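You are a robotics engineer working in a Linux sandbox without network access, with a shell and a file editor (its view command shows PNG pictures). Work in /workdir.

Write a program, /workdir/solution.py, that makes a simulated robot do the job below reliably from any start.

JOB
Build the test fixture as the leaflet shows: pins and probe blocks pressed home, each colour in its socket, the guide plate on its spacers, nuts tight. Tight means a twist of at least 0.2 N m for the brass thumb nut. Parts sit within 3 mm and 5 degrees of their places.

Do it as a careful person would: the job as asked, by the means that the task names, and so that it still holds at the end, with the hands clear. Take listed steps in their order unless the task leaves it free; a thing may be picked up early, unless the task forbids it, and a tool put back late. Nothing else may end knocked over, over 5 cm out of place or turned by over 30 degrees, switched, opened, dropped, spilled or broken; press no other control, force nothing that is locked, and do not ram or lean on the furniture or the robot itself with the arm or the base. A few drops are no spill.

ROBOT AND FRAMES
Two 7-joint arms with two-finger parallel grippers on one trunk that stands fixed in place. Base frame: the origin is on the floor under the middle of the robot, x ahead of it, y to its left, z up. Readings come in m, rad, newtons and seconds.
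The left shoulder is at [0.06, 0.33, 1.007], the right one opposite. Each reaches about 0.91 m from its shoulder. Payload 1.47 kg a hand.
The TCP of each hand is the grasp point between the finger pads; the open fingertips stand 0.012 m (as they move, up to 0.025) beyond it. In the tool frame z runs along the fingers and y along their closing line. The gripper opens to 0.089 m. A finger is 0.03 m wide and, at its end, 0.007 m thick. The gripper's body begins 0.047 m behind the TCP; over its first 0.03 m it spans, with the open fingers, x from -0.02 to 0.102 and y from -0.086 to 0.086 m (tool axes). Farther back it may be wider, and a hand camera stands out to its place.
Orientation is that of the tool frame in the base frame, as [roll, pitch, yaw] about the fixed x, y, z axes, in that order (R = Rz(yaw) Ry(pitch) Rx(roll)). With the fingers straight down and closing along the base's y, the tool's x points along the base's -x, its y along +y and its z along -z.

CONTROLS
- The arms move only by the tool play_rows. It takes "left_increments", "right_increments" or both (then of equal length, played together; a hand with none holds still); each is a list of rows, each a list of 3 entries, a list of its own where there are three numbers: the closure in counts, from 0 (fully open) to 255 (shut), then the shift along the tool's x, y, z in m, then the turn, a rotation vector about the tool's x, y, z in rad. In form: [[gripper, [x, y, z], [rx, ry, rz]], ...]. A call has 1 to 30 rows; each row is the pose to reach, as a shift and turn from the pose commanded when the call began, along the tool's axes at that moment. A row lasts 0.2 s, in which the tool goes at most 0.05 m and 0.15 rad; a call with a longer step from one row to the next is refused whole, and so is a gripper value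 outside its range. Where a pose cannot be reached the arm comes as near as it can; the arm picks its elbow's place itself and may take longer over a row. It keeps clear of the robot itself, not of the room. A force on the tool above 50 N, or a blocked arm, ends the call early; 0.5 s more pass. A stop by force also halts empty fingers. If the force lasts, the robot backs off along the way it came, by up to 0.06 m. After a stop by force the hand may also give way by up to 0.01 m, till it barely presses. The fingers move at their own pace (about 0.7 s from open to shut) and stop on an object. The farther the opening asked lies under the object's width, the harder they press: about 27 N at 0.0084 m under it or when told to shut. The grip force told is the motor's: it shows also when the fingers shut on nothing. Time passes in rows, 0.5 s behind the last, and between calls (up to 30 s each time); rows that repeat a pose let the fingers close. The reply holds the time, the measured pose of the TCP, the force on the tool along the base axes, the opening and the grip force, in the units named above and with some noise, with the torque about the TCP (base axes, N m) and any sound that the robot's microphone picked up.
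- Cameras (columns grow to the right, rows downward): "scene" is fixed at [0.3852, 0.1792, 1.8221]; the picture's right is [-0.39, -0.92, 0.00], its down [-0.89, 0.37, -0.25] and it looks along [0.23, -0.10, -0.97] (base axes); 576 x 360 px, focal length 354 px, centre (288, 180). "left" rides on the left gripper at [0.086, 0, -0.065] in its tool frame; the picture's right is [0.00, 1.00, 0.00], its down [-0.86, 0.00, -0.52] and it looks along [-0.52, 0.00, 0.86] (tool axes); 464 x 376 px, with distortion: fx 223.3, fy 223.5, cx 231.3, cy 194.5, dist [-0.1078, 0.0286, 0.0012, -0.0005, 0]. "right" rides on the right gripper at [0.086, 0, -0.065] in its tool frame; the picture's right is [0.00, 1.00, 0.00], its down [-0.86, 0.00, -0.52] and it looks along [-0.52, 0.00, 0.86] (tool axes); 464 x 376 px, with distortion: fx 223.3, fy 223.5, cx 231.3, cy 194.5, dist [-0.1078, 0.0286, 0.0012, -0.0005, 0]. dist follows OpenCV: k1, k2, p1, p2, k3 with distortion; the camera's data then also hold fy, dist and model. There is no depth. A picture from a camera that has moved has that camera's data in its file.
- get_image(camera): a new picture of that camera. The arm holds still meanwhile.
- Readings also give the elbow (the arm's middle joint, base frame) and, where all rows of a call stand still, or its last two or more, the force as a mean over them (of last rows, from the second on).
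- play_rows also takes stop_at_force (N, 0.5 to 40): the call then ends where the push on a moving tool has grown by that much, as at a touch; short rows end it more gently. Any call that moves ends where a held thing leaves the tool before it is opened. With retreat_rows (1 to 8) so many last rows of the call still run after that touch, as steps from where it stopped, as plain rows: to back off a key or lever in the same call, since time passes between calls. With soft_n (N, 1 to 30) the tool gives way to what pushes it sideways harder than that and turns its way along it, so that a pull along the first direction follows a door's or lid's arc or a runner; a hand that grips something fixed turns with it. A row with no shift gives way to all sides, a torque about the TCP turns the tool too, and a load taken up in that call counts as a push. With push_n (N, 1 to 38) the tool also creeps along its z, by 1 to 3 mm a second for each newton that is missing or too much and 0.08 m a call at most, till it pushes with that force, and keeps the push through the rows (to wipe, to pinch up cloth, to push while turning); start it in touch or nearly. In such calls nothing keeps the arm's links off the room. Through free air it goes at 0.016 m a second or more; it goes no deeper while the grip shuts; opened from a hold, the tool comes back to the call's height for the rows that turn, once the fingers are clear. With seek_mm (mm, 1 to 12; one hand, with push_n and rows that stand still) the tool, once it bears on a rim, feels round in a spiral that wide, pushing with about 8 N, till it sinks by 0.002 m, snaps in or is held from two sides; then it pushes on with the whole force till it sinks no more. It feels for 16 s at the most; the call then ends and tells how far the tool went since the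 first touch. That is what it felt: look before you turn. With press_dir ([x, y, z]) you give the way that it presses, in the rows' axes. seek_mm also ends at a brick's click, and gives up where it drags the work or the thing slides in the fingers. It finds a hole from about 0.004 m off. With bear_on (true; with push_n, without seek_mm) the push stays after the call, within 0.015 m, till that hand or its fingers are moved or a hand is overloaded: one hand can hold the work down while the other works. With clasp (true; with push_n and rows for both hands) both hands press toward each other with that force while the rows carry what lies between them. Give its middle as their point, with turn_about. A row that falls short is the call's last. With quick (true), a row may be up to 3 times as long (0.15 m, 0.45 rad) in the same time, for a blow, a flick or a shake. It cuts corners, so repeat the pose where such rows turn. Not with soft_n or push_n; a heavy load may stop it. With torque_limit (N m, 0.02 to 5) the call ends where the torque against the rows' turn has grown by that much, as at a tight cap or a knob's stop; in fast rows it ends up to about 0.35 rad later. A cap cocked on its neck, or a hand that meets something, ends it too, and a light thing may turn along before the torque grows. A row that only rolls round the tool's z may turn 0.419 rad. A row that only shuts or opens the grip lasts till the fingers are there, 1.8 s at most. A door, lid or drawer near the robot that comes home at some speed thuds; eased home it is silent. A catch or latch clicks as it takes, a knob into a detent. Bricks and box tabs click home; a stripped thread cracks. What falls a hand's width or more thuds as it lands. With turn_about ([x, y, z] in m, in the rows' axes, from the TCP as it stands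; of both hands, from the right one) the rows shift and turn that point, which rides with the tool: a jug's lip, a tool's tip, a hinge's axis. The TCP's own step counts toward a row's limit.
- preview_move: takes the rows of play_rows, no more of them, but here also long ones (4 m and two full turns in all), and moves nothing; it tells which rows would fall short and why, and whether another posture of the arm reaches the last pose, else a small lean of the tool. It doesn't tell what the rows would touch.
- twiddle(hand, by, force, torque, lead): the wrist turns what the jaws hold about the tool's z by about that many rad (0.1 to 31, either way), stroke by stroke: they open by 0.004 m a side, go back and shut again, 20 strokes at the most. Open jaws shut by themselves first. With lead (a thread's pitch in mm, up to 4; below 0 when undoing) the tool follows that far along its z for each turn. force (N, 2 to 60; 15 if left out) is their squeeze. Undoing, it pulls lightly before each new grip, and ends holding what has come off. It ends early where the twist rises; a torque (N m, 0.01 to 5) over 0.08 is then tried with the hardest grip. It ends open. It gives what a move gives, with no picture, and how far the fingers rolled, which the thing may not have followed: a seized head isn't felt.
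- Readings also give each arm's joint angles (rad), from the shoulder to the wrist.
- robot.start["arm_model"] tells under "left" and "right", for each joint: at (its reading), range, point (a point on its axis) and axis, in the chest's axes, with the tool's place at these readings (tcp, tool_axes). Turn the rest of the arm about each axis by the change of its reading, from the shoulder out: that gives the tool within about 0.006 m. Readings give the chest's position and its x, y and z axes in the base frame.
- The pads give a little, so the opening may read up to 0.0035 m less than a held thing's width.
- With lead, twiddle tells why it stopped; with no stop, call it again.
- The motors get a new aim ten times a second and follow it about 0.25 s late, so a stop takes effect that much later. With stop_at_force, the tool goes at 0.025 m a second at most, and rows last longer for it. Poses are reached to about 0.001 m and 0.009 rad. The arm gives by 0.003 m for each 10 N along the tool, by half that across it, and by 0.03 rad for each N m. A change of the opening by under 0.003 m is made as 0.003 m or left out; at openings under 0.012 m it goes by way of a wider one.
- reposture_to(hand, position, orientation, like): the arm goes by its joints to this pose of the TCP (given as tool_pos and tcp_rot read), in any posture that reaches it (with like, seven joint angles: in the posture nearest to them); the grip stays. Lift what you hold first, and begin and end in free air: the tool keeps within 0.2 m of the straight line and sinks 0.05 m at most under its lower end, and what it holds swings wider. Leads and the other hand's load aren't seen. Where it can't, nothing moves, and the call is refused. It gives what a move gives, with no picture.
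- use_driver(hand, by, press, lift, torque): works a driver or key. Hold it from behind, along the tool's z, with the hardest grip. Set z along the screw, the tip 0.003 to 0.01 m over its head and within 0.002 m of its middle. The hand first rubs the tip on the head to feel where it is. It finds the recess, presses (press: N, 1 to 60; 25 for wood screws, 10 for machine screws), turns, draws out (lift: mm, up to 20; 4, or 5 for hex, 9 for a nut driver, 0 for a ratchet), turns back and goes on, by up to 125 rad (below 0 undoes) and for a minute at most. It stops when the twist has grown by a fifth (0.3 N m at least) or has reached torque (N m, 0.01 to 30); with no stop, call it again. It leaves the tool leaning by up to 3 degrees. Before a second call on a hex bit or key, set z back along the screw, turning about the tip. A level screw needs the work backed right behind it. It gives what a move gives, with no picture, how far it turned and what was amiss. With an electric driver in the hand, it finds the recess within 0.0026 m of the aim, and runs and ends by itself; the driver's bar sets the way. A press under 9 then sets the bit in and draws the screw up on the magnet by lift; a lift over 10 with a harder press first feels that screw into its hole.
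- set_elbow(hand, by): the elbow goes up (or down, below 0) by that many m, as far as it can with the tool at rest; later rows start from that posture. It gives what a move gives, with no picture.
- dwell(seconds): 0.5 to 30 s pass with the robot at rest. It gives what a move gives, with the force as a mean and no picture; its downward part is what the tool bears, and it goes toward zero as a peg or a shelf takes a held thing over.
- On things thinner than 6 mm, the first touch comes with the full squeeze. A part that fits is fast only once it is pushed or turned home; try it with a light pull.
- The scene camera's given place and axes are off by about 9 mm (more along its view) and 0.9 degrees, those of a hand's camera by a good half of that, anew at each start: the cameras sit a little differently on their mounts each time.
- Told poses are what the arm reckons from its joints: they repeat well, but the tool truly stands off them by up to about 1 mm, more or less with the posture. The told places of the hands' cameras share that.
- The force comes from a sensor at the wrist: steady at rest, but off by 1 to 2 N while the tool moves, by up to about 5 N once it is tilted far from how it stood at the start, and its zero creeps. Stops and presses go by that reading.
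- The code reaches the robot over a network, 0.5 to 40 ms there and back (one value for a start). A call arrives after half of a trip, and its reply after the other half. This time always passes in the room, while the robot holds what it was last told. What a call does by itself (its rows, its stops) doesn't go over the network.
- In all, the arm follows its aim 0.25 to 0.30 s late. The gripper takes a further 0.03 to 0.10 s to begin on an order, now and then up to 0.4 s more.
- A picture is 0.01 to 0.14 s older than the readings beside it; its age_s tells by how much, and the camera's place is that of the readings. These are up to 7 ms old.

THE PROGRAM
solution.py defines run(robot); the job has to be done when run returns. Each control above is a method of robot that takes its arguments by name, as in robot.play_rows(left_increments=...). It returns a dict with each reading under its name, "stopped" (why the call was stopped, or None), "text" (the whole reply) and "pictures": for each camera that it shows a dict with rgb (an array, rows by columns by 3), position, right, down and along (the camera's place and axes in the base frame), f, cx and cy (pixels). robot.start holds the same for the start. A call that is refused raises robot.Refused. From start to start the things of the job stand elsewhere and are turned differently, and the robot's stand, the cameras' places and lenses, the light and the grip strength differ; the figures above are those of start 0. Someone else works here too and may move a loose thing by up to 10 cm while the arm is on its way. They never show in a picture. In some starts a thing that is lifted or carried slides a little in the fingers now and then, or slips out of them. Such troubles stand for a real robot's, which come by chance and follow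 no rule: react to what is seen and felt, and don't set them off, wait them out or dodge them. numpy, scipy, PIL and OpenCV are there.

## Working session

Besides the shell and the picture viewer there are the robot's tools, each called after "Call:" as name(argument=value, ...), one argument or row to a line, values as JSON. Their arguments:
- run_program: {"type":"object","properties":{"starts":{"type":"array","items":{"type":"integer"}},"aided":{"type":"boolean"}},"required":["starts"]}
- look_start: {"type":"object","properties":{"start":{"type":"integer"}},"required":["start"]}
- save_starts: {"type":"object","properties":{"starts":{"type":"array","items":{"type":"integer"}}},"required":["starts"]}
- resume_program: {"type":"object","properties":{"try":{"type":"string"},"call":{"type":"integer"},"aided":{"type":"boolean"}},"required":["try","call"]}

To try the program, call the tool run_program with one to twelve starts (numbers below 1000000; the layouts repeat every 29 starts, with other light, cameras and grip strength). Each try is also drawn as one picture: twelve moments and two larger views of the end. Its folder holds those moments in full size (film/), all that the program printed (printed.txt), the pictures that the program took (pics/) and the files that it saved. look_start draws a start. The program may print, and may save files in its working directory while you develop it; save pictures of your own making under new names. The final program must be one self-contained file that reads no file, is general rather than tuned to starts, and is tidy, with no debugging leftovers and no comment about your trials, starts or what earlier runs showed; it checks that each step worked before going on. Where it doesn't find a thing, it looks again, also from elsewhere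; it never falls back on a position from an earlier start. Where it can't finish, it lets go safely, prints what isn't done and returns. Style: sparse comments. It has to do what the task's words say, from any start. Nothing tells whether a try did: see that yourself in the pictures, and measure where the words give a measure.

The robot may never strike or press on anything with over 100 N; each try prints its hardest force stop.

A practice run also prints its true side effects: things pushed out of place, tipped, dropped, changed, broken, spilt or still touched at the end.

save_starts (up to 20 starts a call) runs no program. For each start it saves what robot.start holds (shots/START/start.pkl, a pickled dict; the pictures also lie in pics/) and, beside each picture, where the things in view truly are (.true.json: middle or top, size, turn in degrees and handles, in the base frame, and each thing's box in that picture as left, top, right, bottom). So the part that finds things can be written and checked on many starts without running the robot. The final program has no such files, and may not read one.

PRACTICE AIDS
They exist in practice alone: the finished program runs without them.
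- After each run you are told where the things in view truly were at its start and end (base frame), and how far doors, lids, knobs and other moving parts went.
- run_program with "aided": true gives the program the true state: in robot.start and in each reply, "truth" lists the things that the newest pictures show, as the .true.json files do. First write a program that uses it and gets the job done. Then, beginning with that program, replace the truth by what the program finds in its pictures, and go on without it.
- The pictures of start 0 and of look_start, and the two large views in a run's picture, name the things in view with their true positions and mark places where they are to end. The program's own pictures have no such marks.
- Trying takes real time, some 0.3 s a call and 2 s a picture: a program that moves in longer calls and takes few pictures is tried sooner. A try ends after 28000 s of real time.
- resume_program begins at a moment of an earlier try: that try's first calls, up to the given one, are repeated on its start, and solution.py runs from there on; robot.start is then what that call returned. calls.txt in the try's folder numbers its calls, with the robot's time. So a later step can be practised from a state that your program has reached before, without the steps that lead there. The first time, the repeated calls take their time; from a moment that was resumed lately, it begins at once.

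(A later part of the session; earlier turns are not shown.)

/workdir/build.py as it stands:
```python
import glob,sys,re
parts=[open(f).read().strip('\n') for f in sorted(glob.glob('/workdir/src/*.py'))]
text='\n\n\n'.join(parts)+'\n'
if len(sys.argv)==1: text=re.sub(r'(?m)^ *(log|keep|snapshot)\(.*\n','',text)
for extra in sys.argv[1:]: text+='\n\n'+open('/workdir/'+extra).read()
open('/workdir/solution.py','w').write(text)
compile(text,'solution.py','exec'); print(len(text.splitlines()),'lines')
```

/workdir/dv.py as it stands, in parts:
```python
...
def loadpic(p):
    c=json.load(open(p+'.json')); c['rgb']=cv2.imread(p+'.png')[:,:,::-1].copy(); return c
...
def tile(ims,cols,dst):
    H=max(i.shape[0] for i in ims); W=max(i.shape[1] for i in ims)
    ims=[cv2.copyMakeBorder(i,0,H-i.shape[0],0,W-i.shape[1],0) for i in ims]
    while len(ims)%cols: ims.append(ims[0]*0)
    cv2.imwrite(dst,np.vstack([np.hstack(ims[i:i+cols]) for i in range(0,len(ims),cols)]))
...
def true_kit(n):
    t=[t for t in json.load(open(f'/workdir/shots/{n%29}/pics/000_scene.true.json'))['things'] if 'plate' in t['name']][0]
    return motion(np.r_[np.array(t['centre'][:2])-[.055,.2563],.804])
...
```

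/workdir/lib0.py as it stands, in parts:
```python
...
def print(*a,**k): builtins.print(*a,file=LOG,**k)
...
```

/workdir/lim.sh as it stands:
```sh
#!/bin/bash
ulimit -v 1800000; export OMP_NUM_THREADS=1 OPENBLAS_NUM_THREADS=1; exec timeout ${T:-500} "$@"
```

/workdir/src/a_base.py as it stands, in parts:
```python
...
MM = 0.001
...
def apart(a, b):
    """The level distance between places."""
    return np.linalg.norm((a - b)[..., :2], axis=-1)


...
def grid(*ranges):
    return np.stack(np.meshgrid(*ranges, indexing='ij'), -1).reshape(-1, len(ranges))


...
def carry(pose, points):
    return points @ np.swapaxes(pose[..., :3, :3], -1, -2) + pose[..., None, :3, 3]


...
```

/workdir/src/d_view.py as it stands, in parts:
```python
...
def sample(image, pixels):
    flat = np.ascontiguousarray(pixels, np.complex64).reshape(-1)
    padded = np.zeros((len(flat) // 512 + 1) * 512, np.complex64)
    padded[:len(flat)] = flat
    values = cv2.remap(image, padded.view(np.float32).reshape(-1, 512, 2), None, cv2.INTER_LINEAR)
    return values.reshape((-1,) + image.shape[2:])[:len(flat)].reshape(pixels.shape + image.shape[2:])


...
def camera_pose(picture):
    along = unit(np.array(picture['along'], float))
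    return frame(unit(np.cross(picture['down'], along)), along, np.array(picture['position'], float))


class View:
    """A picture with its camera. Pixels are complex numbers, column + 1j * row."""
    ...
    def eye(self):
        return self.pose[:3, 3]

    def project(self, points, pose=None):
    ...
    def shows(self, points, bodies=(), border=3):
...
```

```bash
cd /workdir; ls runs | tail -5; for r in runs/048_start297; do grep -E "^>>|seen|pressed|FAILED|Traceback" $r/log.txt | cut -c1-170 | tail -30; done; for r in runs/048_start290 runs/048_start300; do echo == $r; sed -n '/^>> ASKEW/,$p' $r/log.txt | grep -E "^>>|in hand|   fixture|lowered|pressed|revised|   plate|MOVED|moved|Traceback|REFUSED|confirm plate" | cut -c1-150; done
```

```text
045_start211
047_start210
048_start290
048_start297
048_start300
   seen [('nut', [-170.0, 390.0, -42.0], 0.55), ('blue block', [-57.0, -345.0, -38.0], 0.42), ('yellow block', [-201.0, 40.0, -44.0], 0.44), ('blue block', [-77.0, -197.0
   seen [('pin', [131.0, -7.0, -39.0], 0.36)]
>> plan pin [131.  -7. -39.] rRAKE30.8[a-88 x-15 d-1t]
   seen [('pin', [132.0, -45.0, -39.0], 0.33)]
>> plan pin [132. -45. -39.] rRAKE34.2[a95 x-9 d-4t]
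   seen [('pin', [128.0, -57.0, -39.0], 0.31)]
>> plan pin [128. -57. -39.] rR14.2skew30[a70 x8 d3]
>> plan pin [-118.  204.  -39.] lG2.3[a86 x-25 d2]
   pressed -2.1 [-0.4 -1. ] 1
== runs/048_start290
>> ASKEW NOW
   plate [14.   2.8 52.3] [ -0.1  -0.2 179.4] 0.78 2877
   fixture [ 0.8 -0.4  0.1] [ 0.   -0.   -0.09] 0.64 552
>> plan plate [14.  3. 52.] lR0.1[a0 x-0 d-8]
   confirm plate [-0.3 -0.1 -0.3] [-0.1 -0.1  0.1] 0.76
   in hand [-0.1 -0.  -1.8] [ 0.8 -0.3 -0. ] 0.74
   lowered -0.2 [-0.2  0.6]
   confirm plate [-0.   0.7 -0.1] [-0.2 -0.2  0.1] 0.85
   plate [ 55.3 257.1 -33.5] [   0.1   -0.  -180. ] 0.84 2837
   fixture [0.5 0.1 0. ] [-0.  0.  0.] 0.6 1878
   fixture [ 0.2 -0.2  0.1] [ 0.  0. -0.] 0.71 2798
   moved 0.3
   fixture [ 0.1  0.4 -0.2] [ 0.   -0.    0.04] 0.75 3437
>> knocked out [('red block', (40, 0))]
   fixture [ 0.1  0.5 -0.3] [-0.    0.    0.09] 0.72 3913
   fixture [-0. -0. -0.] [-0.    0.   -0.02] 0.65 1830
>> plan red block [121.  68. -37.] NONE
   fixture [ 0.2 -0.   0. ] [-0.    0.    0.02] 0.65 1835
>> plan red block [122.  68. -37.] NONE
   fixture [0. 0. 0.] [ 0.  0. -0.] 0.0 0
>> plan red block [  57. -361.  -37.] rS5.4[a80 x-4 d4]
   in hand [-0.4  0.  -0.7] [-1.2 -0.8  0.4] 0.43
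   fixture [ 0.2  0.4 -0.3] [ 0.   -0.    0.09] 0.68 2742
   moved 0.6
   lowered -1.8 [-0.  0.]
>> plan red block [ 19. -90.  16.] rG1.7[a15 x4 d3]
   in hand [-0.7  0.6  0. ] [-0.3  0.3  1. ] 0.4
   fixture [ 0.5  0.1 -0.3] [0.   0.   0.09] 0.77 2784
   moved 0.5
   lowered 7.4 [0.2 0.3]
   pressed 1.0 [-1.8 -0.5] 1
   plate [ 55.4 257.1 -34.1] [   0.4   -0.  -179.9] 0.85 2790
   fixture [-0.4 -0.4 -0.1] [ 0.   -0.    0.13] 0.53 863
>> plan plate [ 54. 257. -34.] lG0.8[a0 x-0 d-8]
   confirm plate [-0.2 -0.  -0.2] [ 0.1  0.3 -0.2] 0.86
   in hand [-0.4 -0.1 -1.5] [0.7 0.3 0.1] 0.74
   fixture [-0.8 -0.2  0.1] [-0.    0.    0.08] 0.62 741
   lowered -0.2 [-0.8 -0. ]
   pressed -0.2 [-0.8 -0. ] 0
   confirm plate [-0.8  0.1  0. ] [ 0.   0.  -0.1] 0.79
   plate [ 0.4  0.3 32.5] [   0.1   -0.1 -179.9] 0.83 2883
== runs/048_start300
>> ASKEW NOW
   plate [14.8  3.4 51.7] [  0.1  -0.  179.9] 0.8 2885
   fixture [ 1.2 -0.  -0. ] [0.   0.   0.13] 0.23 13
>> plan plate [14.  3. 52.] lR0.1[a0 x-0 d-8]
   confirm plate [ 0.3 -0.6  0.1] [-0.2 -0.1  0.2] 0.83
   in hand [ 0.4 -0.1 -1. ] [ 0.7 -0.5  0.2] 0.76
   lowered -0.7 [0.7 0. ]
   confirm plate [ 0.8 -0.  -0.1] [-0.3 -0.2 -0.3] 0.84
   plate [ 55.4 256.8 -34. ] [  0.   -0.1 179.8] 0.85 2824
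   fixture [ 0.4 -0.4  0.1] [-0.    0.    0.03] 0.62 1840
   fixture [ 0.1 -0.6  0.1] [0.  0.  0.2] 0.73 2845
   moved 0.8
   fixture [-0.1  0.1  0.2] [-0.  -0.   0.2] 0.76 3727
>> knocked out [('red block', (40, 0))]
   fixture [-0.   0.2  0.4] [ 0.   -0.    0.13] 0.74 3172
   fixture [-0.1  0.2  0.1] [0.   0.   0.15] 0.79 3287
   fixture [-0.5  0.1  0.1] [0.   0.   0.12] 0.75 3705
   fixture [0. 0. 0.] [0.  0.  0.2] 0.0 0
>> plan red block [ 122. -319.  -37.] rS7.7[a80 x-0 d-5]
   in hand [-0.5 -0.  -0.6] [-1.6 -0.8 -0.1] 0.39
   fixture [-0.2  0.  -0. ] [ 0. -0.  0.] 0.7 2830
   moved 0.5
   lowered -1.2 [0.5 0.4]
>> plan red block [ 19. -90.  16.] rG0.3[a0 x-0 d5]
   in hand [-0.6  0.4 -0. ] [-0.2  1.9 -0.2] 0.38
   fixture [-0.3  0.1  0.1] [0.   0.   0.06] 0.7 2865
   moved 0.4
   lowered 8.5 [-0.7  0.4]
   pressed 0.8 [-0.7  0.1] 1
   plate [ 55.8 256.6 -33.6] [ -0.1  -0.  179.7] 0.87 2883
   fixture [0.4 0.4 0.3] [-0.   -0.    0.12] 0.57 792
>> plan plate [ 56. 257. -34.] lG0.8[a0 x-0 d-8]
   confirm plate [ 0.  -0.1 -0.1] [-0.2  0.   0.1] 0.86
   in hand [ 0.2  0.1 -1.8] [ 0.8 -0.1  0.4] 0.77
   fixture [ 0.7 -0.1  0. ] [-0.    0.    0.16] 0.68 596
   lowered 11.0 [-0.9  0.5]
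   pressed -0.0 [-1.1 -0. ] 0
   confirm plate [-0.2  0.1 -0.1] [-0.2 -0.4  0.1] 0.83
   plate [-0.3  0.3 31.7] [  -0.1    0.  -179.8] 0.82 2978
```

```bash
cd /workdir && python3 build.py && cmp solution.py final_048.py && python3 -c "import solution; print('ok')"
```

```text
2088 lines
ok
```

Call:
run_program(
  starts=[268,231,212,213,214,215,216,217,218,219,220,221],
)

```text
start 268: the program ran to its end; ended at 1970 s after 1065 calls; force stops 0; side effects: none; picture: runs/049_start268/film.png
truly, at the start (base frame, m): green guide plate middle [0.75, 0.186, 0.784], turned -90.0 degrees; white spacer middle [0.601, 0.243, 0.774], turned 27.0 degrees; white spacer middle [0.593, 0.2, 0.774], turned 8.0 degrees; white spacer middle [0.584, -0.083, 0.774], turned -166.0 degrees; white spacer middle [0.526, 0.081, 0.774], turned -61.0 degrees; blue probe block middle [0.815, -0.337, 0.767], turned 51.0 degrees; red probe block middle [0.731, -0.458, 0.759], turned 48.0 degrees; blue probe block middle [0.621, -0.266, 0.767], turned -165.0 degrees; yellow probe block middle [0.494, -0.026, 0.759], turned 174.0 degrees; blue probe block middle [0.636, -0.412, 0.767], turned -64.0 degrees; red probe block middle [0.819, -0.295, 0.767], turned 58.0 degrees; red probe block middle [0.776, -0.41, 0.767], turned -18.0 degrees; yellow probe block middle [0.57, -0.365, 0.767], turned 82.0 degrees; yellow probe block middle [0.612, -0.211, 0.767], turned -118.0 degrees; tooling pin middle [0.825, -0.084, 0.765], turned -173.0 degrees; tooling pin middle [0.81, -0.395, 0.765], turned 101.0 degrees
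truly, at the end (base frame, m): green guide plate middle [0.695, -0.07, 0.85], turned -90.0 degrees; blue probe block middle [0.734, -0.113, 0.825], turned -91.0 degrees; red probe block middle [0.655, -0.028, 0.824], turned -89.0 degrees; yellow probe block middle [0.654, -0.07, 0.825], turned -178.0 degrees; yellow probe block middle [0.655, -0.112, 0.825], turned -89.0 degrees; yellow probe block middle [0.695, -0.028, 0.825], turned -89.0 degrees; tooling pin middle [0.715, 0.0, 0.828], turned 98.0 degrees; brass thumb nut middle [0.752, -0.163, 0.85], turned -152.0 degrees; brass thumb nut middle [0.638, -0.162, 0.85], turned 141.0 degrees; brass thumb nut middle [0.638, 0.022, 0.85], turned -140.0 degrees; brass thumb nut middle [0.752, 0.021, 0.85], turned 37.0 degrees
The fixture is built.

start 231: the program ran to its end; ended at 2071 s after 1159 calls; force stops 0; side effects: none; picture: runs/049_start231/film.png
truly, at the start (base frame, m): green guide plate middle [0.7, 0.086, 0.784], turned -90.0 degrees; white spacer middle [0.444, 0.021, 0.766], turned 177.0 degrees; white spacer middle [0.522, 0.079, 0.774], turned -2.0 degrees; white spacer middle [0.525, -0.205, 0.774], turned 99.0 degrees; white spacer middle [0.5, 0.012, 0.774], turned 86.0 degrees; blue probe block middle [0.72, -0.325, 0.767], turned -144.0 degrees; red probe block middle [0.55, -0.5, 0.767], turned 43.0 degrees; blue probe block middle [0.767, -0.269, 0.767], turned 23.0 degrees; yellow probe block middle [0.509, -0.159, 0.767], turned 82.0 degrees; blue probe block middle [0.505, -0.425, 0.767], turned -47.0 degrees; red probe block middle [0.493, -0.516, 0.767], turned 95.0 degrees; red probe block middle [0.546, -0.429, 0.767], turned 16.0 degrees; yellow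 probe block middle [0.47, -0.321, 0.767], turned -159.0 degrees; yellow probe block middle [0.454, -0.37, 0.761], turned -120.0 degrees; tooling pin middle [0.775, -0.518, 0.765], turned -95.0 degrees; tooling pin middle [0.675, -0.392, 0.765], turned 115.0 degrees
truly, at the end (base frame, m): green guide plate middle [0.645, -0.17, 0.85], turned -90.0 degrees; white spacer middle [0.702, -0.078, 0.82], turned -3.0 degrees; white spacer middle [0.703, -0.262, 0.82], turned 100.0 degrees; white spacer middle [0.588, -0.078, 0.82], turned 86.0 degrees; blue probe block middle [0.685, -0.212, 0.825], turned -89.0 degrees; blue probe block middle [0.684, -0.128, 0.825], turned -90.0 degrees; yellow probe block middle [0.645, -0.128, 0.825], turned -89.0 degrees; blue probe block middle [0.645, -0.17, 0.825], turned -89.0 degrees; red probe block middle [0.685, -0.17, 0.825], turned -90.0 degrees; yellow probe block middle [0.605, -0.17, 0.824], turned -91.0 degrees; tooling pin middle [0.665, -0.1, 0.828], turned 78.0 degrees; brass thumb nut middle [0.588, -0.262, 0.85], turned -39.0 degrees; brass thumb nut middle [0.702, -0.262, 0.85], turned -116.0 degrees; brass thumb nut middle [0.588, -0.078, 0.85], turned 52.0 degrees; brass thumb nut middle [0.702, -0.078, 0.85], turned -158.0 degrees
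The fixture is built.

start 212: the program ran to its end; ended at 1947 s after 1052 calls; force stops 0; side effects: none; picture: runs/049_start212/film.png
truly, at the start (base frame, m): green guide plate middle [0.65, 0.236, 0.784], turned -90.0 degrees; white spacer middle [0.543, 0.243, 0.774], turned 37.0 degrees; white spacer middle [0.463, 0.244, 0.774], turned 4.0 degrees; white spacer middle [0.437, 0.277, 0.774], turned 2.0 degrees; white spacer middle [0.396, 0.108, 0.766], turned -110.0 degrees; blue probe block middle [0.728, -0.178, 0.767], turned 7.0 degrees; red probe block middle [0.522, -0.278, 0.767], turned -53.0 degrees; blue probe block middle [0.414, -0.25, 0.767], turned 158.0 degrees; yellow probe block middle [0.441, -0.196, 0.767], turned -132.0 degrees; blue probe block middle [0.397, -0.314, 0.759], turned 180.0 degrees; red probe block middle [0.602, -0.17, 0.767], turned 158.0 degrees; red probe block middle [0.568, -0.369, 0.767], turned 29.0 degrees; yellow probe block middle [0.404, 0.022, 0.759], turned 105.0 degrees; yellow probe block middle [0.65, -0.172, 0.767], turned -173.0 degrees; tooling pin middle [0.613, -0.402, 0.76], turned -95.0 degrees; tooling pin middle [0.671, -0.33, 0.769], turned 179.0 degrees
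truly, at the end (base frame, m): green guide plate middle [0.595, -0.02, 0.85], turned -90.0 degrees; white spacer middle [0.538, 0.071, 0.82], turned 37.0 degrees; white spacer middle [0.537, -0.112, 0.82], turned 5.0 degrees; white spacer middle [0.653, 0.072, 0.82], turned 3.0 degrees; blue probe block middle [0.635, 0.022, 0.824], turned 0.0 degrees; red probe block middle [0.555, 0.022, 0.825], turned -91.0 degrees; blue probe block middle [0.635, -0.062, 0.825], turned -89.0 degrees; yellow probe block middle [0.555, -0.02, 0.825], turned -90.0 degrees; blue probe block middle [0.595, -0.02, 0.824], turned -1.0 degrees; red probe block middle [0.595, -0.062, 0.825], turned -91.0 degrees; yellow probe block middle [0.555, -0.062, 0.824], turned 0.0 degrees; yellow probe block middle [0.595, 0.022, 0.825], turned -91.0 degrees; tooling pin middle [0.575, -0.09, 0.828], turned -106.0 degrees; tooling pin middle [0.615, 0.05, 0.828], turned 82.0 degrees; brass thumb nut middle [0.538, 0.072, 0.85], turned -29.0 degrees; brass thumb nut middle [0.652, -0.112, 0.85], turned 7.0 degrees
The fixture is built.

start 213: the program ran to its end; ended at 2003 s after 1068 calls; force stops 0; side effects: none; picture: runs/049_start213/film.png
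truly, at the start (base frame, m): green guide plate middle [0.65, 0.236, 0.784], turned -90.0 degrees; white spacer middle [0.509, 0.122, 0.774], turned 78.0 degrees; white spacer middle [0.42, 0.091, 0.774], turned 27.0 degrees; white spacer middle [0.425, 0.302, 0.774], turned -135.0 degrees; white spacer middle [0.462, -0.176, 0.774], turned -148.0 degrees; blue probe block middle [0.734, -0.273, 0.767], turned 172.0 degrees; red probe block middle [0.584, -0.401, 0.761], turned -25.0 degrees; blue probe block middle [0.634, -0.37, 0.767], turned 128.0 degrees; yellow probe block middle [0.405, -0.214, 0.761], turned -178.0 degrees; blue probe block middle [0.73, -0.135, 0.767], turned -3.0 degrees; red probe block middle [0.716, -0.335, 0.767], turned -74.0 degrees; red probe block middle [0.452, -0.33, 0.767], turned 175.0 degrees; yellow probe block middle [0.394, 0.0, 0.759], turned -164.0 degrees; yellow probe block middle [0.405, -0.1, 0.763], turned -154.0 degrees; tooling pin middle [0.465, -0.111, 0.765], turned 81.0 degrees; tooling pin middle [0.523, -0.166, 0.765], turned 74.0 degrees
truly, at the end (base frame, m): green guide plate middle [0.595, -0.019, 0.85], turned -90.0 degrees; white spacer middle [0.538, 0.073, 0.82], turned 76.0 degrees; white spacer middle [0.652, 0.072, 0.82], turned -137.0 degrees; white spacer middle [0.538, -0.112, 0.82], turned -134.0 degrees; blue probe block middle [0.595, -0.02, 0.825], turned -91.0 degrees; blue probe block middle [0.635, -0.062, 0.824], turned -90.0 degrees; yellow probe block middle [0.555, -0.062, 0.824], turned 1.0 degrees; blue probe block middle [0.635, 0.022, 0.825], turned -1.0 degrees; red probe block middle [0.595, -0.062, 0.824], turned -89.0 degrees; red probe block middle [0.555, 0.022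, 0.824], turned -91.0 degrees; yellow probe block middle [0.595, 0.022, 0.824], turned -1.0 degrees; yellow probe block middle [0.555, -0.02, 0.824], turned -91.0 degrees; tooling pin middle [0.615, 0.05, 0.828], turned 82.0 degrees; tooling pin middle [0.575, -0.09, 0.828], turned -91.0 degrees; brass thumb nut middle [0.652, 0.073, 0.85], turned 106.0 degrees; brass thumb nut middle [0.538, -0.112, 0.85], turned -170.0 degrees
The fixture is built.

start 214: the program ran to its end; ended at 2313 s after 1227 calls; force stops 0; side effects: none; picture: runs/049_start214/film.png
truly, at the start (base frame, m): green guide plate middle [0.75, 0.136, 0.784], turned -90.0 degrees; white spacer middle [0.563, -0.035, 0.774], turned -110.0 degrees; white spacer middle [0.537, 0.118, 0.774], turned -134.0 degrees; white spacer middle [0.535, -0.126, 0.774], turned -110.0 degrees; white spacer middle [0.657, 0.097, 0.774], turned -90.0 degrees; blue probe block middle [0.801, -0.009, 0.767], turned 40.0 degrees; red probe block middle [0.599, -0.354, 0.767], turned 178.0 degrees; blue probe block middle [0.628, -0.274, 0.767], turned -94.0 degrees; yellow probe block middle [0.794, -0.255, 0.767], turned 162.0 degrees; blue probe block middle [0.64, -0.483, 0.767], turned 151.0 degrees; red probe block middle [0.82, -0.127, 0.767], turned 136.0 degrees; red probe block middle [0.785, -0.339, 0.767], turned -137.0 degrees; yellow probe block middle [0.724, -0.272, 0.767], turned -175.0 degrees; yellow probe block middle [0.522, -0.316, 0.767], turned -18.0 degrees; tooling pin middle [0.677, -0.269, 0.765], turned 64.0 degrees; tooling pin middle [0.562, -0.46, 0.765], turned 114.0 degrees
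truly, at the end (base frame, m): green guide plate middle [0.696, -0.119, 0.85], turned -90.0 degrees; red probe block middle [0.655, -0.078, 0.825], turned -91.0 degrees; yellow probe block middle [0.655, -0.12, 0.824], turned -91.0 degrees; blue probe block middle [0.695, -0.12, 0.825], turned -91.0 degrees; red probe block middle [0.695, -0.162, 0.824], turned -89.0 degrees; yellow probe block middle [0.655, -0.162, 0.825], turned -1.0 degrees; brass thumb nut middle [0.638, -0.028, 0.85], turned 94.0 degrees; brass thumb nut middle [0.638, -0.212, 0.85], turned -45.0 degrees; brass thumb nut middle [0.752, -0.212, 0.85], turned -174.0 degrees; brass thumb nut middle [0.752, -0.028, 0.85], turned 82.0 degrees
The fixture is built.

start 215: the program ran to its end; ended at 2159 s after 1155 calls; force stops 0; side effects: none; picture: runs/049_start215/film.png
truly, at the start (base frame, m): green guide plate middle [0.7, 0.186, 0.784], turned -90.0 degrees; white spacer middle [0.555, 0.321, 0.766], turned -2.0 degrees; white spacer middle [0.466, 0.317, 0.766], turned 109.0 degrees; white spacer middle [0.508, 0.163, 0.774], turned -166.0 degrees; white spacer middle [0.474, 0.245, 0.774], turned -111.0 degrees; blue probe block middle [0.463, -0.255, 0.767], turned 165.0 degrees; red probe block middle [0.592, -0.362, 0.767], turned -161.0 degrees; blue probe block middle [0.572, -0.255, 0.767], turned -72.0 degrees; yellow probe block middle [0.623, -0.207, 0.767], turned 36.0 degrees; blue probe block middle [0.672, -0.226, 0.767], turned 158.0 degrees; red probe block middle [0.78, -0.166, 0.767], turned -120.0 degrees; red probe block middle [0.72, -0.425, 0.767], turned -13.0 degrees; yellow probe block middle [0.803, -0.404, 0.759], turned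 70.0 degrees; yellow probe block middle [0.6, -0.45, 0.763], turned -58.0 degrees; tooling pin middle [0.631, -0.288, 0.765], turned 141.0 degrees; tooling pin middle [0.508, -0.298, 0.765], turned 7.0 degrees
truly, at the end (base frame, m): green guide plate middle [0.645, -0.068, 0.85], turned -90.0 degrees; white spacer middle [0.587, 0.022, 0.82], turned -1.0 degrees; white spacer middle [0.702, 0.023, 0.82], turned -108.0 degrees; blue probe block middle [0.645, -0.069, 0.825], turned -91.0 degrees; red probe block middle [0.645, -0.111, 0.824], turned -90.0 degrees; yellow probe block middle [0.644, -0.027, 0.824], turned -90.0 degrees; blue probe block middle [0.684, -0.027, 0.825], turned -1.0 degrees; red probe block middle [0.605, -0.027, 0.824], turned -90.0 degrees; yellow probe block middle [0.605, -0.111, 0.824], turned -1.0 degrees; yellow probe block middle [0.605, -0.069, 0.824], turned -90.0 degrees; tooling pin middle [0.625, -0.139, 0.828], turned -35.0 degrees; tooling pin middle [0.665, 0.001, 0.828], turned 97.0 degrees; brass thumb nut middle [0.701, 0.023, 0.85], turned -175.0 degrees; brass thumb nut middle [0.587, 0.023, 0.85], turned -30.0 degrees; brass thumb nut middle [0.588, -0.161, 0.85], turned 18.0 degrees; brass thumb nut middle [0.702, -0.161, 0.85], turned -77.0 degrees
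The fixture is built.

start 216: the program ran to its end; ended at 1788 s after 975 calls; force stops 0; side effects: none; picture: runs/049_start216/film.png
truly, at the start (base frame, m): green guide plate middle [0.6, 0.186, 0.784], turned -90.0 degrees; white spacer middle [0.467, 0.173, 0.774], turned 13.0 degrees; white spacer middle [0.664, -0.013, 0.774], turned 148.0 degrees; white spacer middle [0.385, 0.021, 0.774], turned -63.0 degrees; white spacer middle [0.396, -0.201, 0.774], turned -108.0 degrees; blue probe block middle [0.544, -0.238, 0.767], turned -88.0 degrees; red probe block middle [0.407, -0.281, 0.767], turned -67.0 degrees; blue probe block middle [0.655, -0.353, 0.767], turned -61.0 degrees; yellow probe block middle [0.404, -0.421, 0.767], turned -44.0 degrees; blue probe block middle [0.481, -0.433, 0.767], turned 174.0 degrees; red probe block middle [0.662, -0.234, 0.767], turned -121.0 degrees; red probe block middle [0.444, -0.308, 0.767], turned -166.0 degrees; yellow probe block middle [0.525, -0.452, 0.759], turned 14.0 degrees; yellow probe block middle [0.707, -0.392, 0.759], turned 27.0 degrees; tooling pin middle [0.647, -0.448, 0.757], turned 15.0 degrees; tooling pin middle [0.344, -0.223, 0.757], turned 103.0 degrees
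truly, at the end (base frame, m): green guide plate middle [0.544, -0.069, 0.85], turned -90.0 degrees; white spacer middle [0.602, 0.021, 0.82], turned 13.0 degrees; white spacer middle [0.602, -0.162, 0.82], turned 149.0 degrees; white spacer middle [0.488, -0.162, 0.82], turned -109.0 degrees; blue probe block middle [0.585, -0.028, 0.824], turned -1.0 degrees; blue probe block middle [0.585, -0.112, 0.824], turned -90.0 degrees; blue probe block middle [0.545, -0.07, 0.824], turned -91.0 degrees; red probe block middle [0.585, -0.07, 0.825], turned -90.0 degrees; red probe block middle [0.505, -0.028, 0.824], turned -90.0 degrees; yellow probe block middle [0.545, -0.028, 0.825], turned -90.0 degrees; tooling pin middle [0.525, -0.14, 0.828], turned -45.0 degrees; tooling pin middle [0.565, 0.0, 0.828], turned 99.0 degrees; brass thumb nut middle [0.488, 0.022, 0.85], turned 129.0 degrees; brass thumb nut middle [0.488, -0.162, 0.85], turned 165.0 degrees; brass thumb nut middle [0.602, 0.022, 0.85], turned -46.0 degrees; brass thumb nut middle [0.602, -0.162, 0.85], turned 121.0 degrees
The fixture is built.

start 217: the program ran to its end; ended at 4352 s after 2393 calls; force stops 0; side effects: none; picture: runs/049_start217/film.png
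truly, at the start (base frame, m): green guide plate middle [0.65, 0.136, 0.784], turned -90.0 degrees; white spacer middle [0.398, -0.021, 0.766], turned -131.0 degrees; white spacer middle [0.429, 0.149, 0.774], turned -17.0 degrees; white spacer middle [0.441, -0.03, 0.774], turned 112.0 degrees; white spacer middle [0.426, 0.087, 0.774], turned -128.0 degrees; blue probe block middle [0.71, -0.409, 0.767], turned -58.0 degrees; red probe block middle [0.522, -0.34, 0.767], turned -12.0 degrees; blue probe block middle [0.497, -0.275, 0.767], turned -104.0 degrees; yellow probe block middle [0.707, -0.304, 0.767], turned 97.0 degrees; blue probe block middle [0.463, -0.298, 0.767], turned -177.0 degrees; red probe block middle [0.393, -0.455, 0.759], turned -128.0 degrees; red probe block middle [0.716, -0.248, 0.767], turned 168.0 degrees; yellow probe block middle [0.471, -0.106, 0.767], turned -99.0 degrees; yellow probe block middle [0.538, -0.486, 0.767], turned -117.0 degrees; tooling pin middle [0.747, -0.379, 0.759], turned 18.0 degrees; tooling pin middle [0.402, -0.374, 0.757], turned -99.0 degrees
truly, at the end (base frame, m): green guide plate middle [0.596, -0.119, 0.85], turned -90.0 degrees; blue probe block middle [0.635, -0.078, 0.824], turned -1.0 degrees; red probe block middle [0.595, -0.162, 0.825], turned 1.0 degrees; red probe block middle [0.635, -0.12, 0.825], turned -91.0 degrees; yellow probe block middle [0.555, -0.12, 0.825], turned -89.0 degrees; yellow probe block middle [0.554, -0.162, 0.825], turned -89.0 degrees; tooling pin middle [0.575, -0.19, 0.828], turned -67.0 degrees; brass thumb nut middle [0.538, -0.212, 0.85], turned 37.0 degrees; brass thumb nut middle [0.652, -0.028, 0.85], turned 131.0 degrees; brass thumb nut middle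 [0.538, -0.028, 0.85], turned 177.0 degrees; brass thumb nut middle [0.652, -0.212, 0.85], turned -9.0 degrees
The fixture is built.

start 218: the program ran to its end; ended at 2210 s after 1165 calls; force stops 0; side effects: none; picture: runs/049_start218/film.png
truly, at the start (base frame, m): green guide plate middle [0.75, 0.286, 0.784], turned -90.0 degrees; white spacer middle [0.52, 0.267, 0.774], turned 89.0 degrees; white spacer middle [0.55, 0.055, 0.774], turned 156.0 degrees; white spacer middle [0.544, 0.092, 0.774], turned -153.0 degrees; white spacer middle [0.553, -0.022, 0.774], turned 11.0 degrees; blue probe block middle [0.683, -0.127, 0.767], turned 22.0 degrees; red probe block middle [0.647, -0.199, 0.767], turned 41.0 degrees; blue probe block middle [0.704, -0.277, 0.767], turned 84.0 degrees; yellow probe block middle [0.803, 0.124, 0.767], turned 143.0 degrees; blue probe block middle [0.757, -0.358, 0.76], turned -72.0 degrees; red probe block middle [0.825, -0.064, 0.767], turned 48.0 degrees; red probe block middle [0.701, -0.336, 0.767], turned -40.0 degrees; yellow probe block middle [0.562, -0.145, 0.767], turned -167.0 degrees; yellow probe block middle [0.594, -0.325, 0.767], turned -19.0 degrees; tooling pin middle [0.567, -0.257, 0.765], turned 130.0 degrees; tooling pin middle [0.496, 0.009, 0.757], turned 92.0 degrees
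truly, at the end (base frame, m): green guide plate middle [0.695, 0.029, 0.85], turned -90.0 degrees; white spacer middle [0.638, 0.121, 0.82], turned -154.0 degrees; white spacer middle [0.752, 0.122, 0.82], turned 12.0 degrees; blue probe block middle [0.735, 0.071, 0.824], turned 91.0 degrees; red probe block middle [0.695, -0.012, 0.824], turned -90.0 degrees; yellow probe block middle [0.655, 0.03, 0.824], turned 90.0 degrees; blue probe block middle [0.694, 0.03, 0.825], turned 90.0 degrees; yellow probe block middle [0.694, 0.071, 0.825], turned 179.0 degrees; yellow probe block middle [0.654, -0.012, 0.825], turned -180.0 degrees; tooling pin middle [0.675, -0.04, 0.828], turned -101.0 degrees; tooling pin middle [0.715, 0.099, 0.828], turned 97.0 degrees; brass thumb nut middle [0.638, 0.122, 0.85], turned -16.0 degrees; brass thumb nut middle [0.752, 0.121, 0.85], turned -116.0 degrees; brass thumb nut middle [0.638, -0.062, 0.85], turned -157.0 degrees; brass thumb nut middle [0.752, -0.063, 0.85], turned 53.0 degrees
The fixture is built.

start 219: the program ran to its end; ended at 2166 s after 1137 calls; force stops 0; side effects: none; picture: runs/049_start219/film.png
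truly, at the start (base frame, m): green guide plate middle [0.7, 0.186, 0.784], turned -90.0 degrees; white spacer middle [0.59, 0.189, 0.774], turned 89.0 degrees; white spacer middle [0.764, 0.023, 0.774], turned 171.0 degrees; white spacer middle [0.754, -0.03, 0.774], turned 100.0 degrees; white spacer middle [0.617, 0.325, 0.759], turned -4.0 degrees; blue probe block middle [0.763, -0.45, 0.761], turned -90.0 degrees; red probe block middle [0.544, -0.381, 0.767], turned -107.0 degrees; blue probe block middle [0.533, -0.112, 0.767], turned 125.0 degrees; yellow probe block middle [0.732, -0.456, 0.759], turned -81.0 degrees; blue probe block middle [0.595, -0.24, 0.767], turned 8.0 degrees; red probe block middle [0.531, -0.225, 0.767], turned 1.0 degrees; red probe block middle [0.731, -0.214, 0.767], turned 149.0 degrees; yellow probe block middle [0.765, -0.1, 0.767], turned -146.0 degrees; yellow probe block middle [0.479, -0.264, 0.767], turned 122.0 degrees; tooling pin middle [0.571, -0.315, 0.765], turned 91.0 degrees; tooling pin middle [0.478, -0.416, 0.765], turned 32.0 degrees
truly, at the end (base frame, m): green guide plate middle [0.644, -0.069, 0.85], turned -90.0 degrees; white spacer middle [0.587, 0.022, 0.82], turned 126.0 degrees; white spacer middle [0.702, -0.161, 0.82], turned 174.0 degrees; white spacer middle [0.701, 0.022, 0.82], turned -165.0 degrees; blue probe block middle [0.644, -0.069, 0.825], turned -91.0 degrees; blue probe block middle [0.684, -0.028, 0.825], turned -179.0 degrees; yellow probe block middle [0.644, -0.027, 0.824], turned -180.0 degrees; red probe block middle [0.644, -0.111, 0.825], turned 90.0 degrees; yellow probe block middle [0.605, -0.111, 0.824], turned 1.0 degrees; yellow probe block middle [0.604,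 -0.07, 0.825], turned -91.0 degrees; tooling pin middle [0.664, 0.001, 0.828], turned 84.0 degrees; tooling pin middle [0.625, -0.139, 0.828], turned -64.0 degrees; brass thumb nut middle [0.701, 0.023, 0.85], turned -112.0 degrees; brass thumb nut middle [0.588, -0.161, 0.85], turned -133.0 degrees; brass thumb nut middle [0.587, 0.023, 0.85], turned 5.0 degrees; brass thumb nut middle [0.702, -0.161, 0.85], turned -35.0 degrees
The fixture is built.

start 220: the program ran to its end; ended at 2148 s after 1183 calls; force stops 0; side effects: none; picture: runs/049_start220/film.png
truly, at the start (base frame, m): green guide plate middle [0.6, 0.286, 0.784], turned -90.0 degrees; white spacer middle [0.369, 0.312, 0.774], turned -41.0 degrees; white spacer middle [0.433, 0.048, 0.774], turned -102.0 degrees; white spacer middle [0.544, 0.416, 0.766], turned -42.0 degrees; white spacer middle [0.345, 0.365, 0.759], turned -124.0 degrees; blue probe block middle [0.657, -0.073, 0.767], turned -57.0 degrees; red probe block middle [0.647, 0.123, 0.767], turned 37.0 degrees; blue probe block middle [0.616, -0.237, 0.767], turned 105.0 degrees; yellow probe block middle [0.548, -0.156, 0.767], turned -129.0 degrees; blue probe block middle [0.373, -0.069, 0.767], turned 44.0 degrees; red probe block middle [0.433, -0.141, 0.767], turned 102.0 degrees; red probe block middle [0.561, -0.319, 0.767], turned 149.0 degrees; yellow probe block middle [0.424, -0.273, 0.767], turned 2.0 degrees; yellow probe block middle [0.474, -0.323, 0.767], turned 62.0 degrees; tooling pin middle [0.348, -0.01, 0.758], turned 169.0 degrees; tooling pin middle [0.699, -0.251, 0.76], turned 3.0 degrees
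truly, at the end (base frame, m): green guide plate middle [0.545, 0.03, 0.85], turned -90.0 degrees; white spacer middle [0.487, 0.122, 0.82], turned -41.0 degrees; white spacer middle [0.487, -0.062, 0.82], turned -43.0 degrees; white spacer middle [0.601, 0.122, 0.82], turned -60.0 degrees; blue probe block middle [0.585, 0.072, 0.824], turned -90.0 degrees; red probe block middle [0.585, 0.03, 0.824], turned -90.0 degrees; blue probe block middle [0.545, 0.03, 0.824], turned -91.0 degrees; yellow probe block middle [0.545, 0.072, 0.824], turned -91.0 degrees; blue probe block middle [0.585, -0.012, 0.824], turned -89.0 degrees; red probe block middle [0.545, -0.012, 0.825], turned -90.0 degrees; red probe block middle [0.504, 0.072, 0.825], turned 0.0 degrees; yellow probe block middle [0.505, 0.03, 0.824], turned 91.0 degrees; yellow probe block middle [0.504, -0.012, 0.825], turned -90.0 degrees; tooling pin middle [0.565, 0.1, 0.828], turned 77.0 degrees; tooling pin middle [0.525, -0.04, 0.828], turned -83.0 degrees; brass thumb nut middle [0.488, -0.062, 0.85], turned -74.0 degrees
The fixture is built.

start 221: the program ran to its end; ended at 1785 s after 962 calls; force stops 0; side effects: none; picture: runs/049_start221/film.png
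truly, at the start (base frame, m): green guide plate middle [0.7, 0.236, 0.784], turned -90.0 degrees; white spacer middle [0.449, 0.102, 0.766], turned 172.0 degrees; white spacer middle [0.49, 0.102, 0.774], turned 91.0 degrees; white spacer middle [0.478, 0.012, 0.774], turned 99.0 degrees; white spacer middle [0.476, -0.082, 0.774], turned 134.0 degrees; blue probe block middle [0.474, -0.129, 0.767], turned -125.0 degrees; red probe block middle [0.789, -0.282, 0.767], turned 5.0 degrees; blue probe block middle [0.446, -0.239, 0.759], turned 97.0 degrees; yellow probe block middle [0.694, -0.174, 0.767], turned 14.0 degrees; blue probe block middle [0.517, -0.294, 0.767], turned -88.0 degrees; red probe block middle [0.538, -0.091, 0.767], turned 0.0 degrees; red probe block middle [0.801, -0.135, 0.77], turned -8.0 degrees; yellow probe block middle [0.657, -0.16, 0.767], turned 81.0 degrees; yellow probe block middle [0.593, -0.257, 0.767], turned -80.0 degrees; tooling pin middle [0.474, -0.03, 0.765], turned -21.0 degrees; tooling pin middle [0.448, -0.309, 0.757], turned 124.0 degrees
truly, at the end (base frame, m): green guide plate middle [0.645, -0.019, 0.85], turned -90.0 degrees; white spacer middle [0.703, 0.071, 0.82], turned -113.0 degrees; white spacer middle [0.588, -0.112, 0.82], turned 90.0 degrees; white spacer middle [0.588, 0.072, 0.82], turned 99.0 degrees; blue probe block middle [0.685, 0.022, 0.825], turned -90.0 degrees; red probe block middle [0.605, 0.022, 0.824], turned -89.0 degrees; blue probe block middle [0.645, -0.02, 0.824], turned -90.0 degrees; yellow probe block middle [0.605, -0.02, 0.824], turned -90.0 degrees; blue probe block middle [0.685, -0.062, 0.825], turned 0.0 degrees; red probe block middle [0.685, -0.02, 0.824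], turned -89.0 degrees; red probe block middle [0.644, -0.063, 0.825], turned 89.0 degrees; yellow probe block middle [0.645, 0.022, 0.825], turned -89.0 degrees; yellow probe block middle [0.605, -0.062, 0.825], turned 0.0 degrees; tooling pin middle [0.665, 0.05, 0.829], turned 82.0 degrees; tooling pin middle [0.625, -0.09, 0.828], turned -83.0 degrees; brass thumb nut middle [0.588, 0.072, 0.85], turned -23.0 degrees
The fixture is built.
```

```bash
cd /workdir; cmp solution.py final_048.py && echo same; ls runs/049_start217 runs/049_start217/film; python3 -c "
import cv2; print(cv2.imread('runs/049_start217/film.png').shape)"; cat pv.py; for r in runs/049_start*; do echo $r $(grep -c twiddle $r/calls.txt) twiddles $(grep -c get_image $r/calls.txt) pics; cat $r/printed.txt; done; grep -n twiddle runs/049_start217/calls.txt | awk '{print $2}' | tr '\n' ' '
```

```text
same
runs/049_start217:
calls.txt
film
film.png
pics
printed.txt
solution.py

runs/049_start217/film:
00_0s.png
01_66s.png
02_193s.png
03_398s.png
04_784s.png
05_1139s.png
06_1409s.png
07_1936s.png
08_2639s.png
09_3274s.png
10_3830s.png
11_4352s.png
(1000, 1280, 3)
import sys,glob,cv2,json,numpy as np
run,t0,t1,sc,cols=sys.argv[1],float(sys.argv[2]),float(sys.argv[3]),float(sys.argv[4]),int(sys.argv[5])
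calls=[l.split() for l in open(f'runs/{run}/calls.txt')]
pics=[(int(c[0]),float(c[1])) for c in calls if c[3]=='get_image']
fs=sorted((f for f in glob.glob(f'runs/{run}/pics/*.png') if not f.split('/')[-1].startswith('000')),key=lambda f:int(f.split('/')[-1].split('_')[0]))
print(len(fs),len(pics)); fs=fs[len(fs)-len(pics):]
ims=[]
for f,(n,t) in zip(fs,pics):
    if t0<=t<=t1:
        im=cv2.resize(cv2.imread(f),(int(464*sc),int(376*sc)),interpolation=cv2.INTER_AREA); cv2.putText(im,f'#{n} {t:.0f}s {f.split("_")[-1][0]}',(2,14),0,.5,(0,0,255),2); ims.append(im)
while len(ims)%cols: ims.append(ims[0]*0)
cv2.imwrite('v/a.png',np.vstack([np.hstack(ims[i:i+cols]) for i in range(0,len(ims),cols)])); print(len(ims))
runs/049_start212 15 twiddles 179 pics
The fixture is built.
runs/049_start213 14 twiddles 190 pics
The fixture is built.
runs/049_start214 17 twiddles 224 pics
The fixture is built.
runs/049_start215 18 twiddles 195 pics
The fixture is built.
runs/049_start216 14 twiddles 173 pics
The fixture is built.
runs/049_start217 11 twiddles 555 pics
The fixture is built.
runs/049_start218 14 twiddles 193 pics
The fixture is built.
runs/049_start219 13 twiddles 196 pics
The fixture is built.
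runs/049_start220 21 twiddles 203 pics
The fixture is built.
runs/049_start221 11 twiddles 167 pics
The fixture is built.
runs/049_start231 15 twiddles 209 pics
The fixture is built.
runs/049_start268 12 twiddles 176 pics
The fixture is built.
3850.3 3866.7 3978.3 4097.5 4214.6 4240.4 4257.7 4279.1 4303.0 4328.4 4343.0 
```

View /workdir/runs/049_start217/film.png

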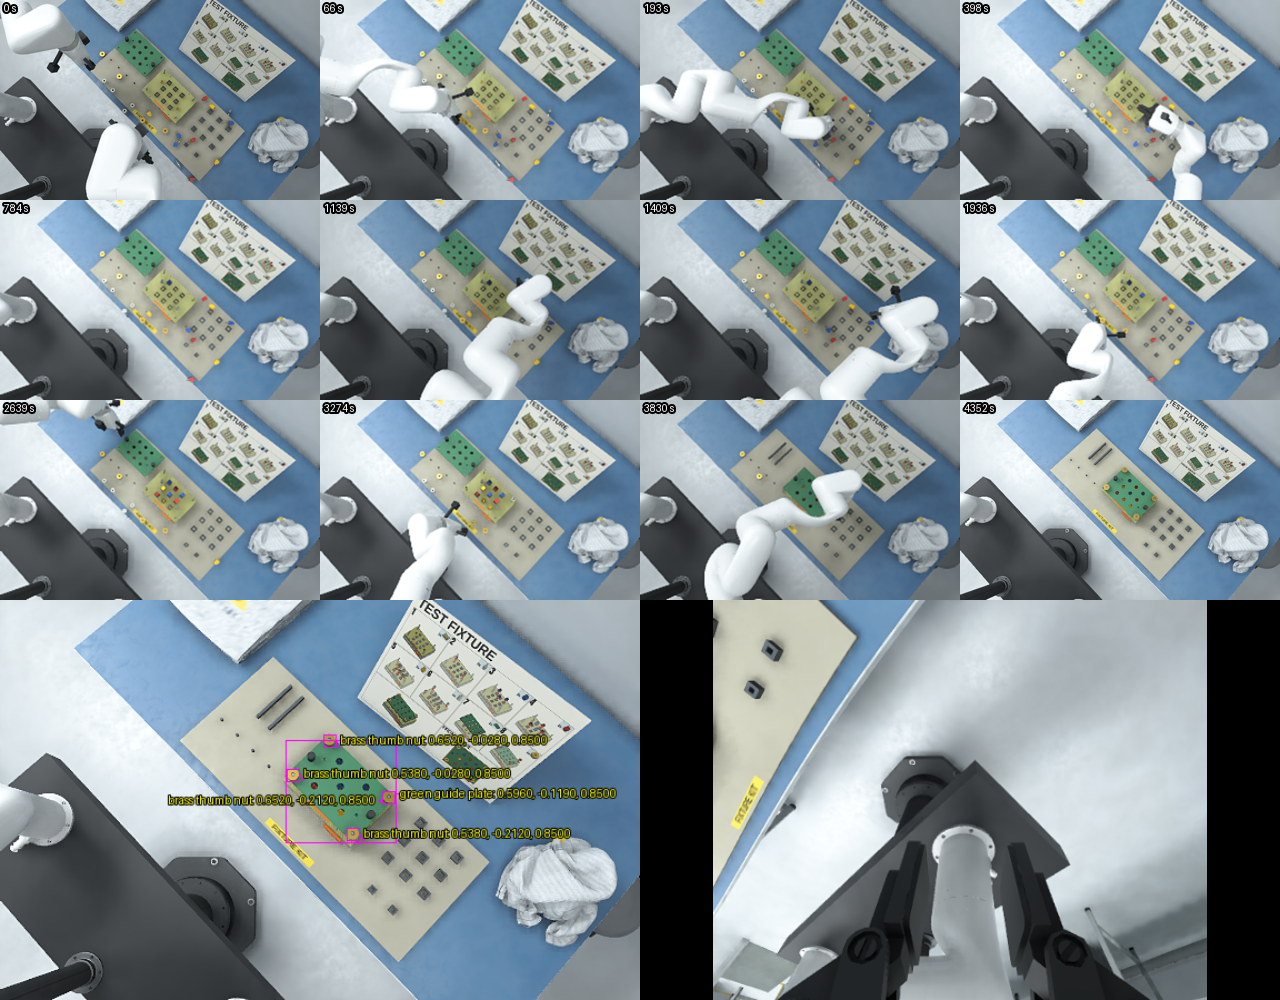

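```bash
cd /workdir && cat > n21.py <<'E'
from dv import *
ends,tops=[],[]
for r in sorted(glob.glob('runs/049_start*')):
    n=int(r.split('start')[1]); f=sorted(glob.glob(r+'/film/*.png'))[-1]; im=cv2.resize(cv2.imread(f),(576,360),interpolation=cv2.INTER_AREA)
    cv2.putText(im,str(n),(4,24),0,.8,(0,0,255),2); ends.append(im)
    K=true_kit(n); best=None
    for p in sorted(glob.glob(r+'/pics/*.json'),key=lambda f:int(f.split('/')[-1].split('_')[0]))[-26:]:
        if 'scene' in p or 'true' in p: continue
        c=loadpic(p[:-5]); v=View(c,camera_pose(c),np.eye(4))
        pts=carry(K,grid((-.06,.06),(-.095,.095),[.038])); s=v.shows(pts).sum()-4*apart(v.eye,K[:3,3])
        if best is None or s>=best[0]-.1: best=s,v
    v=best[1]; g=grid(np.arange(85,-85,-.6),np.arange(120,-120,-.6),[38])*MM; t=sample(v.rgb,v.project(carry(K,g))).reshape(284,400,3)[...,::-1].astype(np.uint8).copy()
    cv2.putText(t,str(n),(4,24),0,.8,(0,0,255),2); tops.append(t)
tile(ends,3,'v/b.png'); tile(tops,4,'v/c.png')
E
./lim.sh python3 n21.py; python3 pv.py 049_start217 780 1150 0.42 9
```

```text
555 555
54
```

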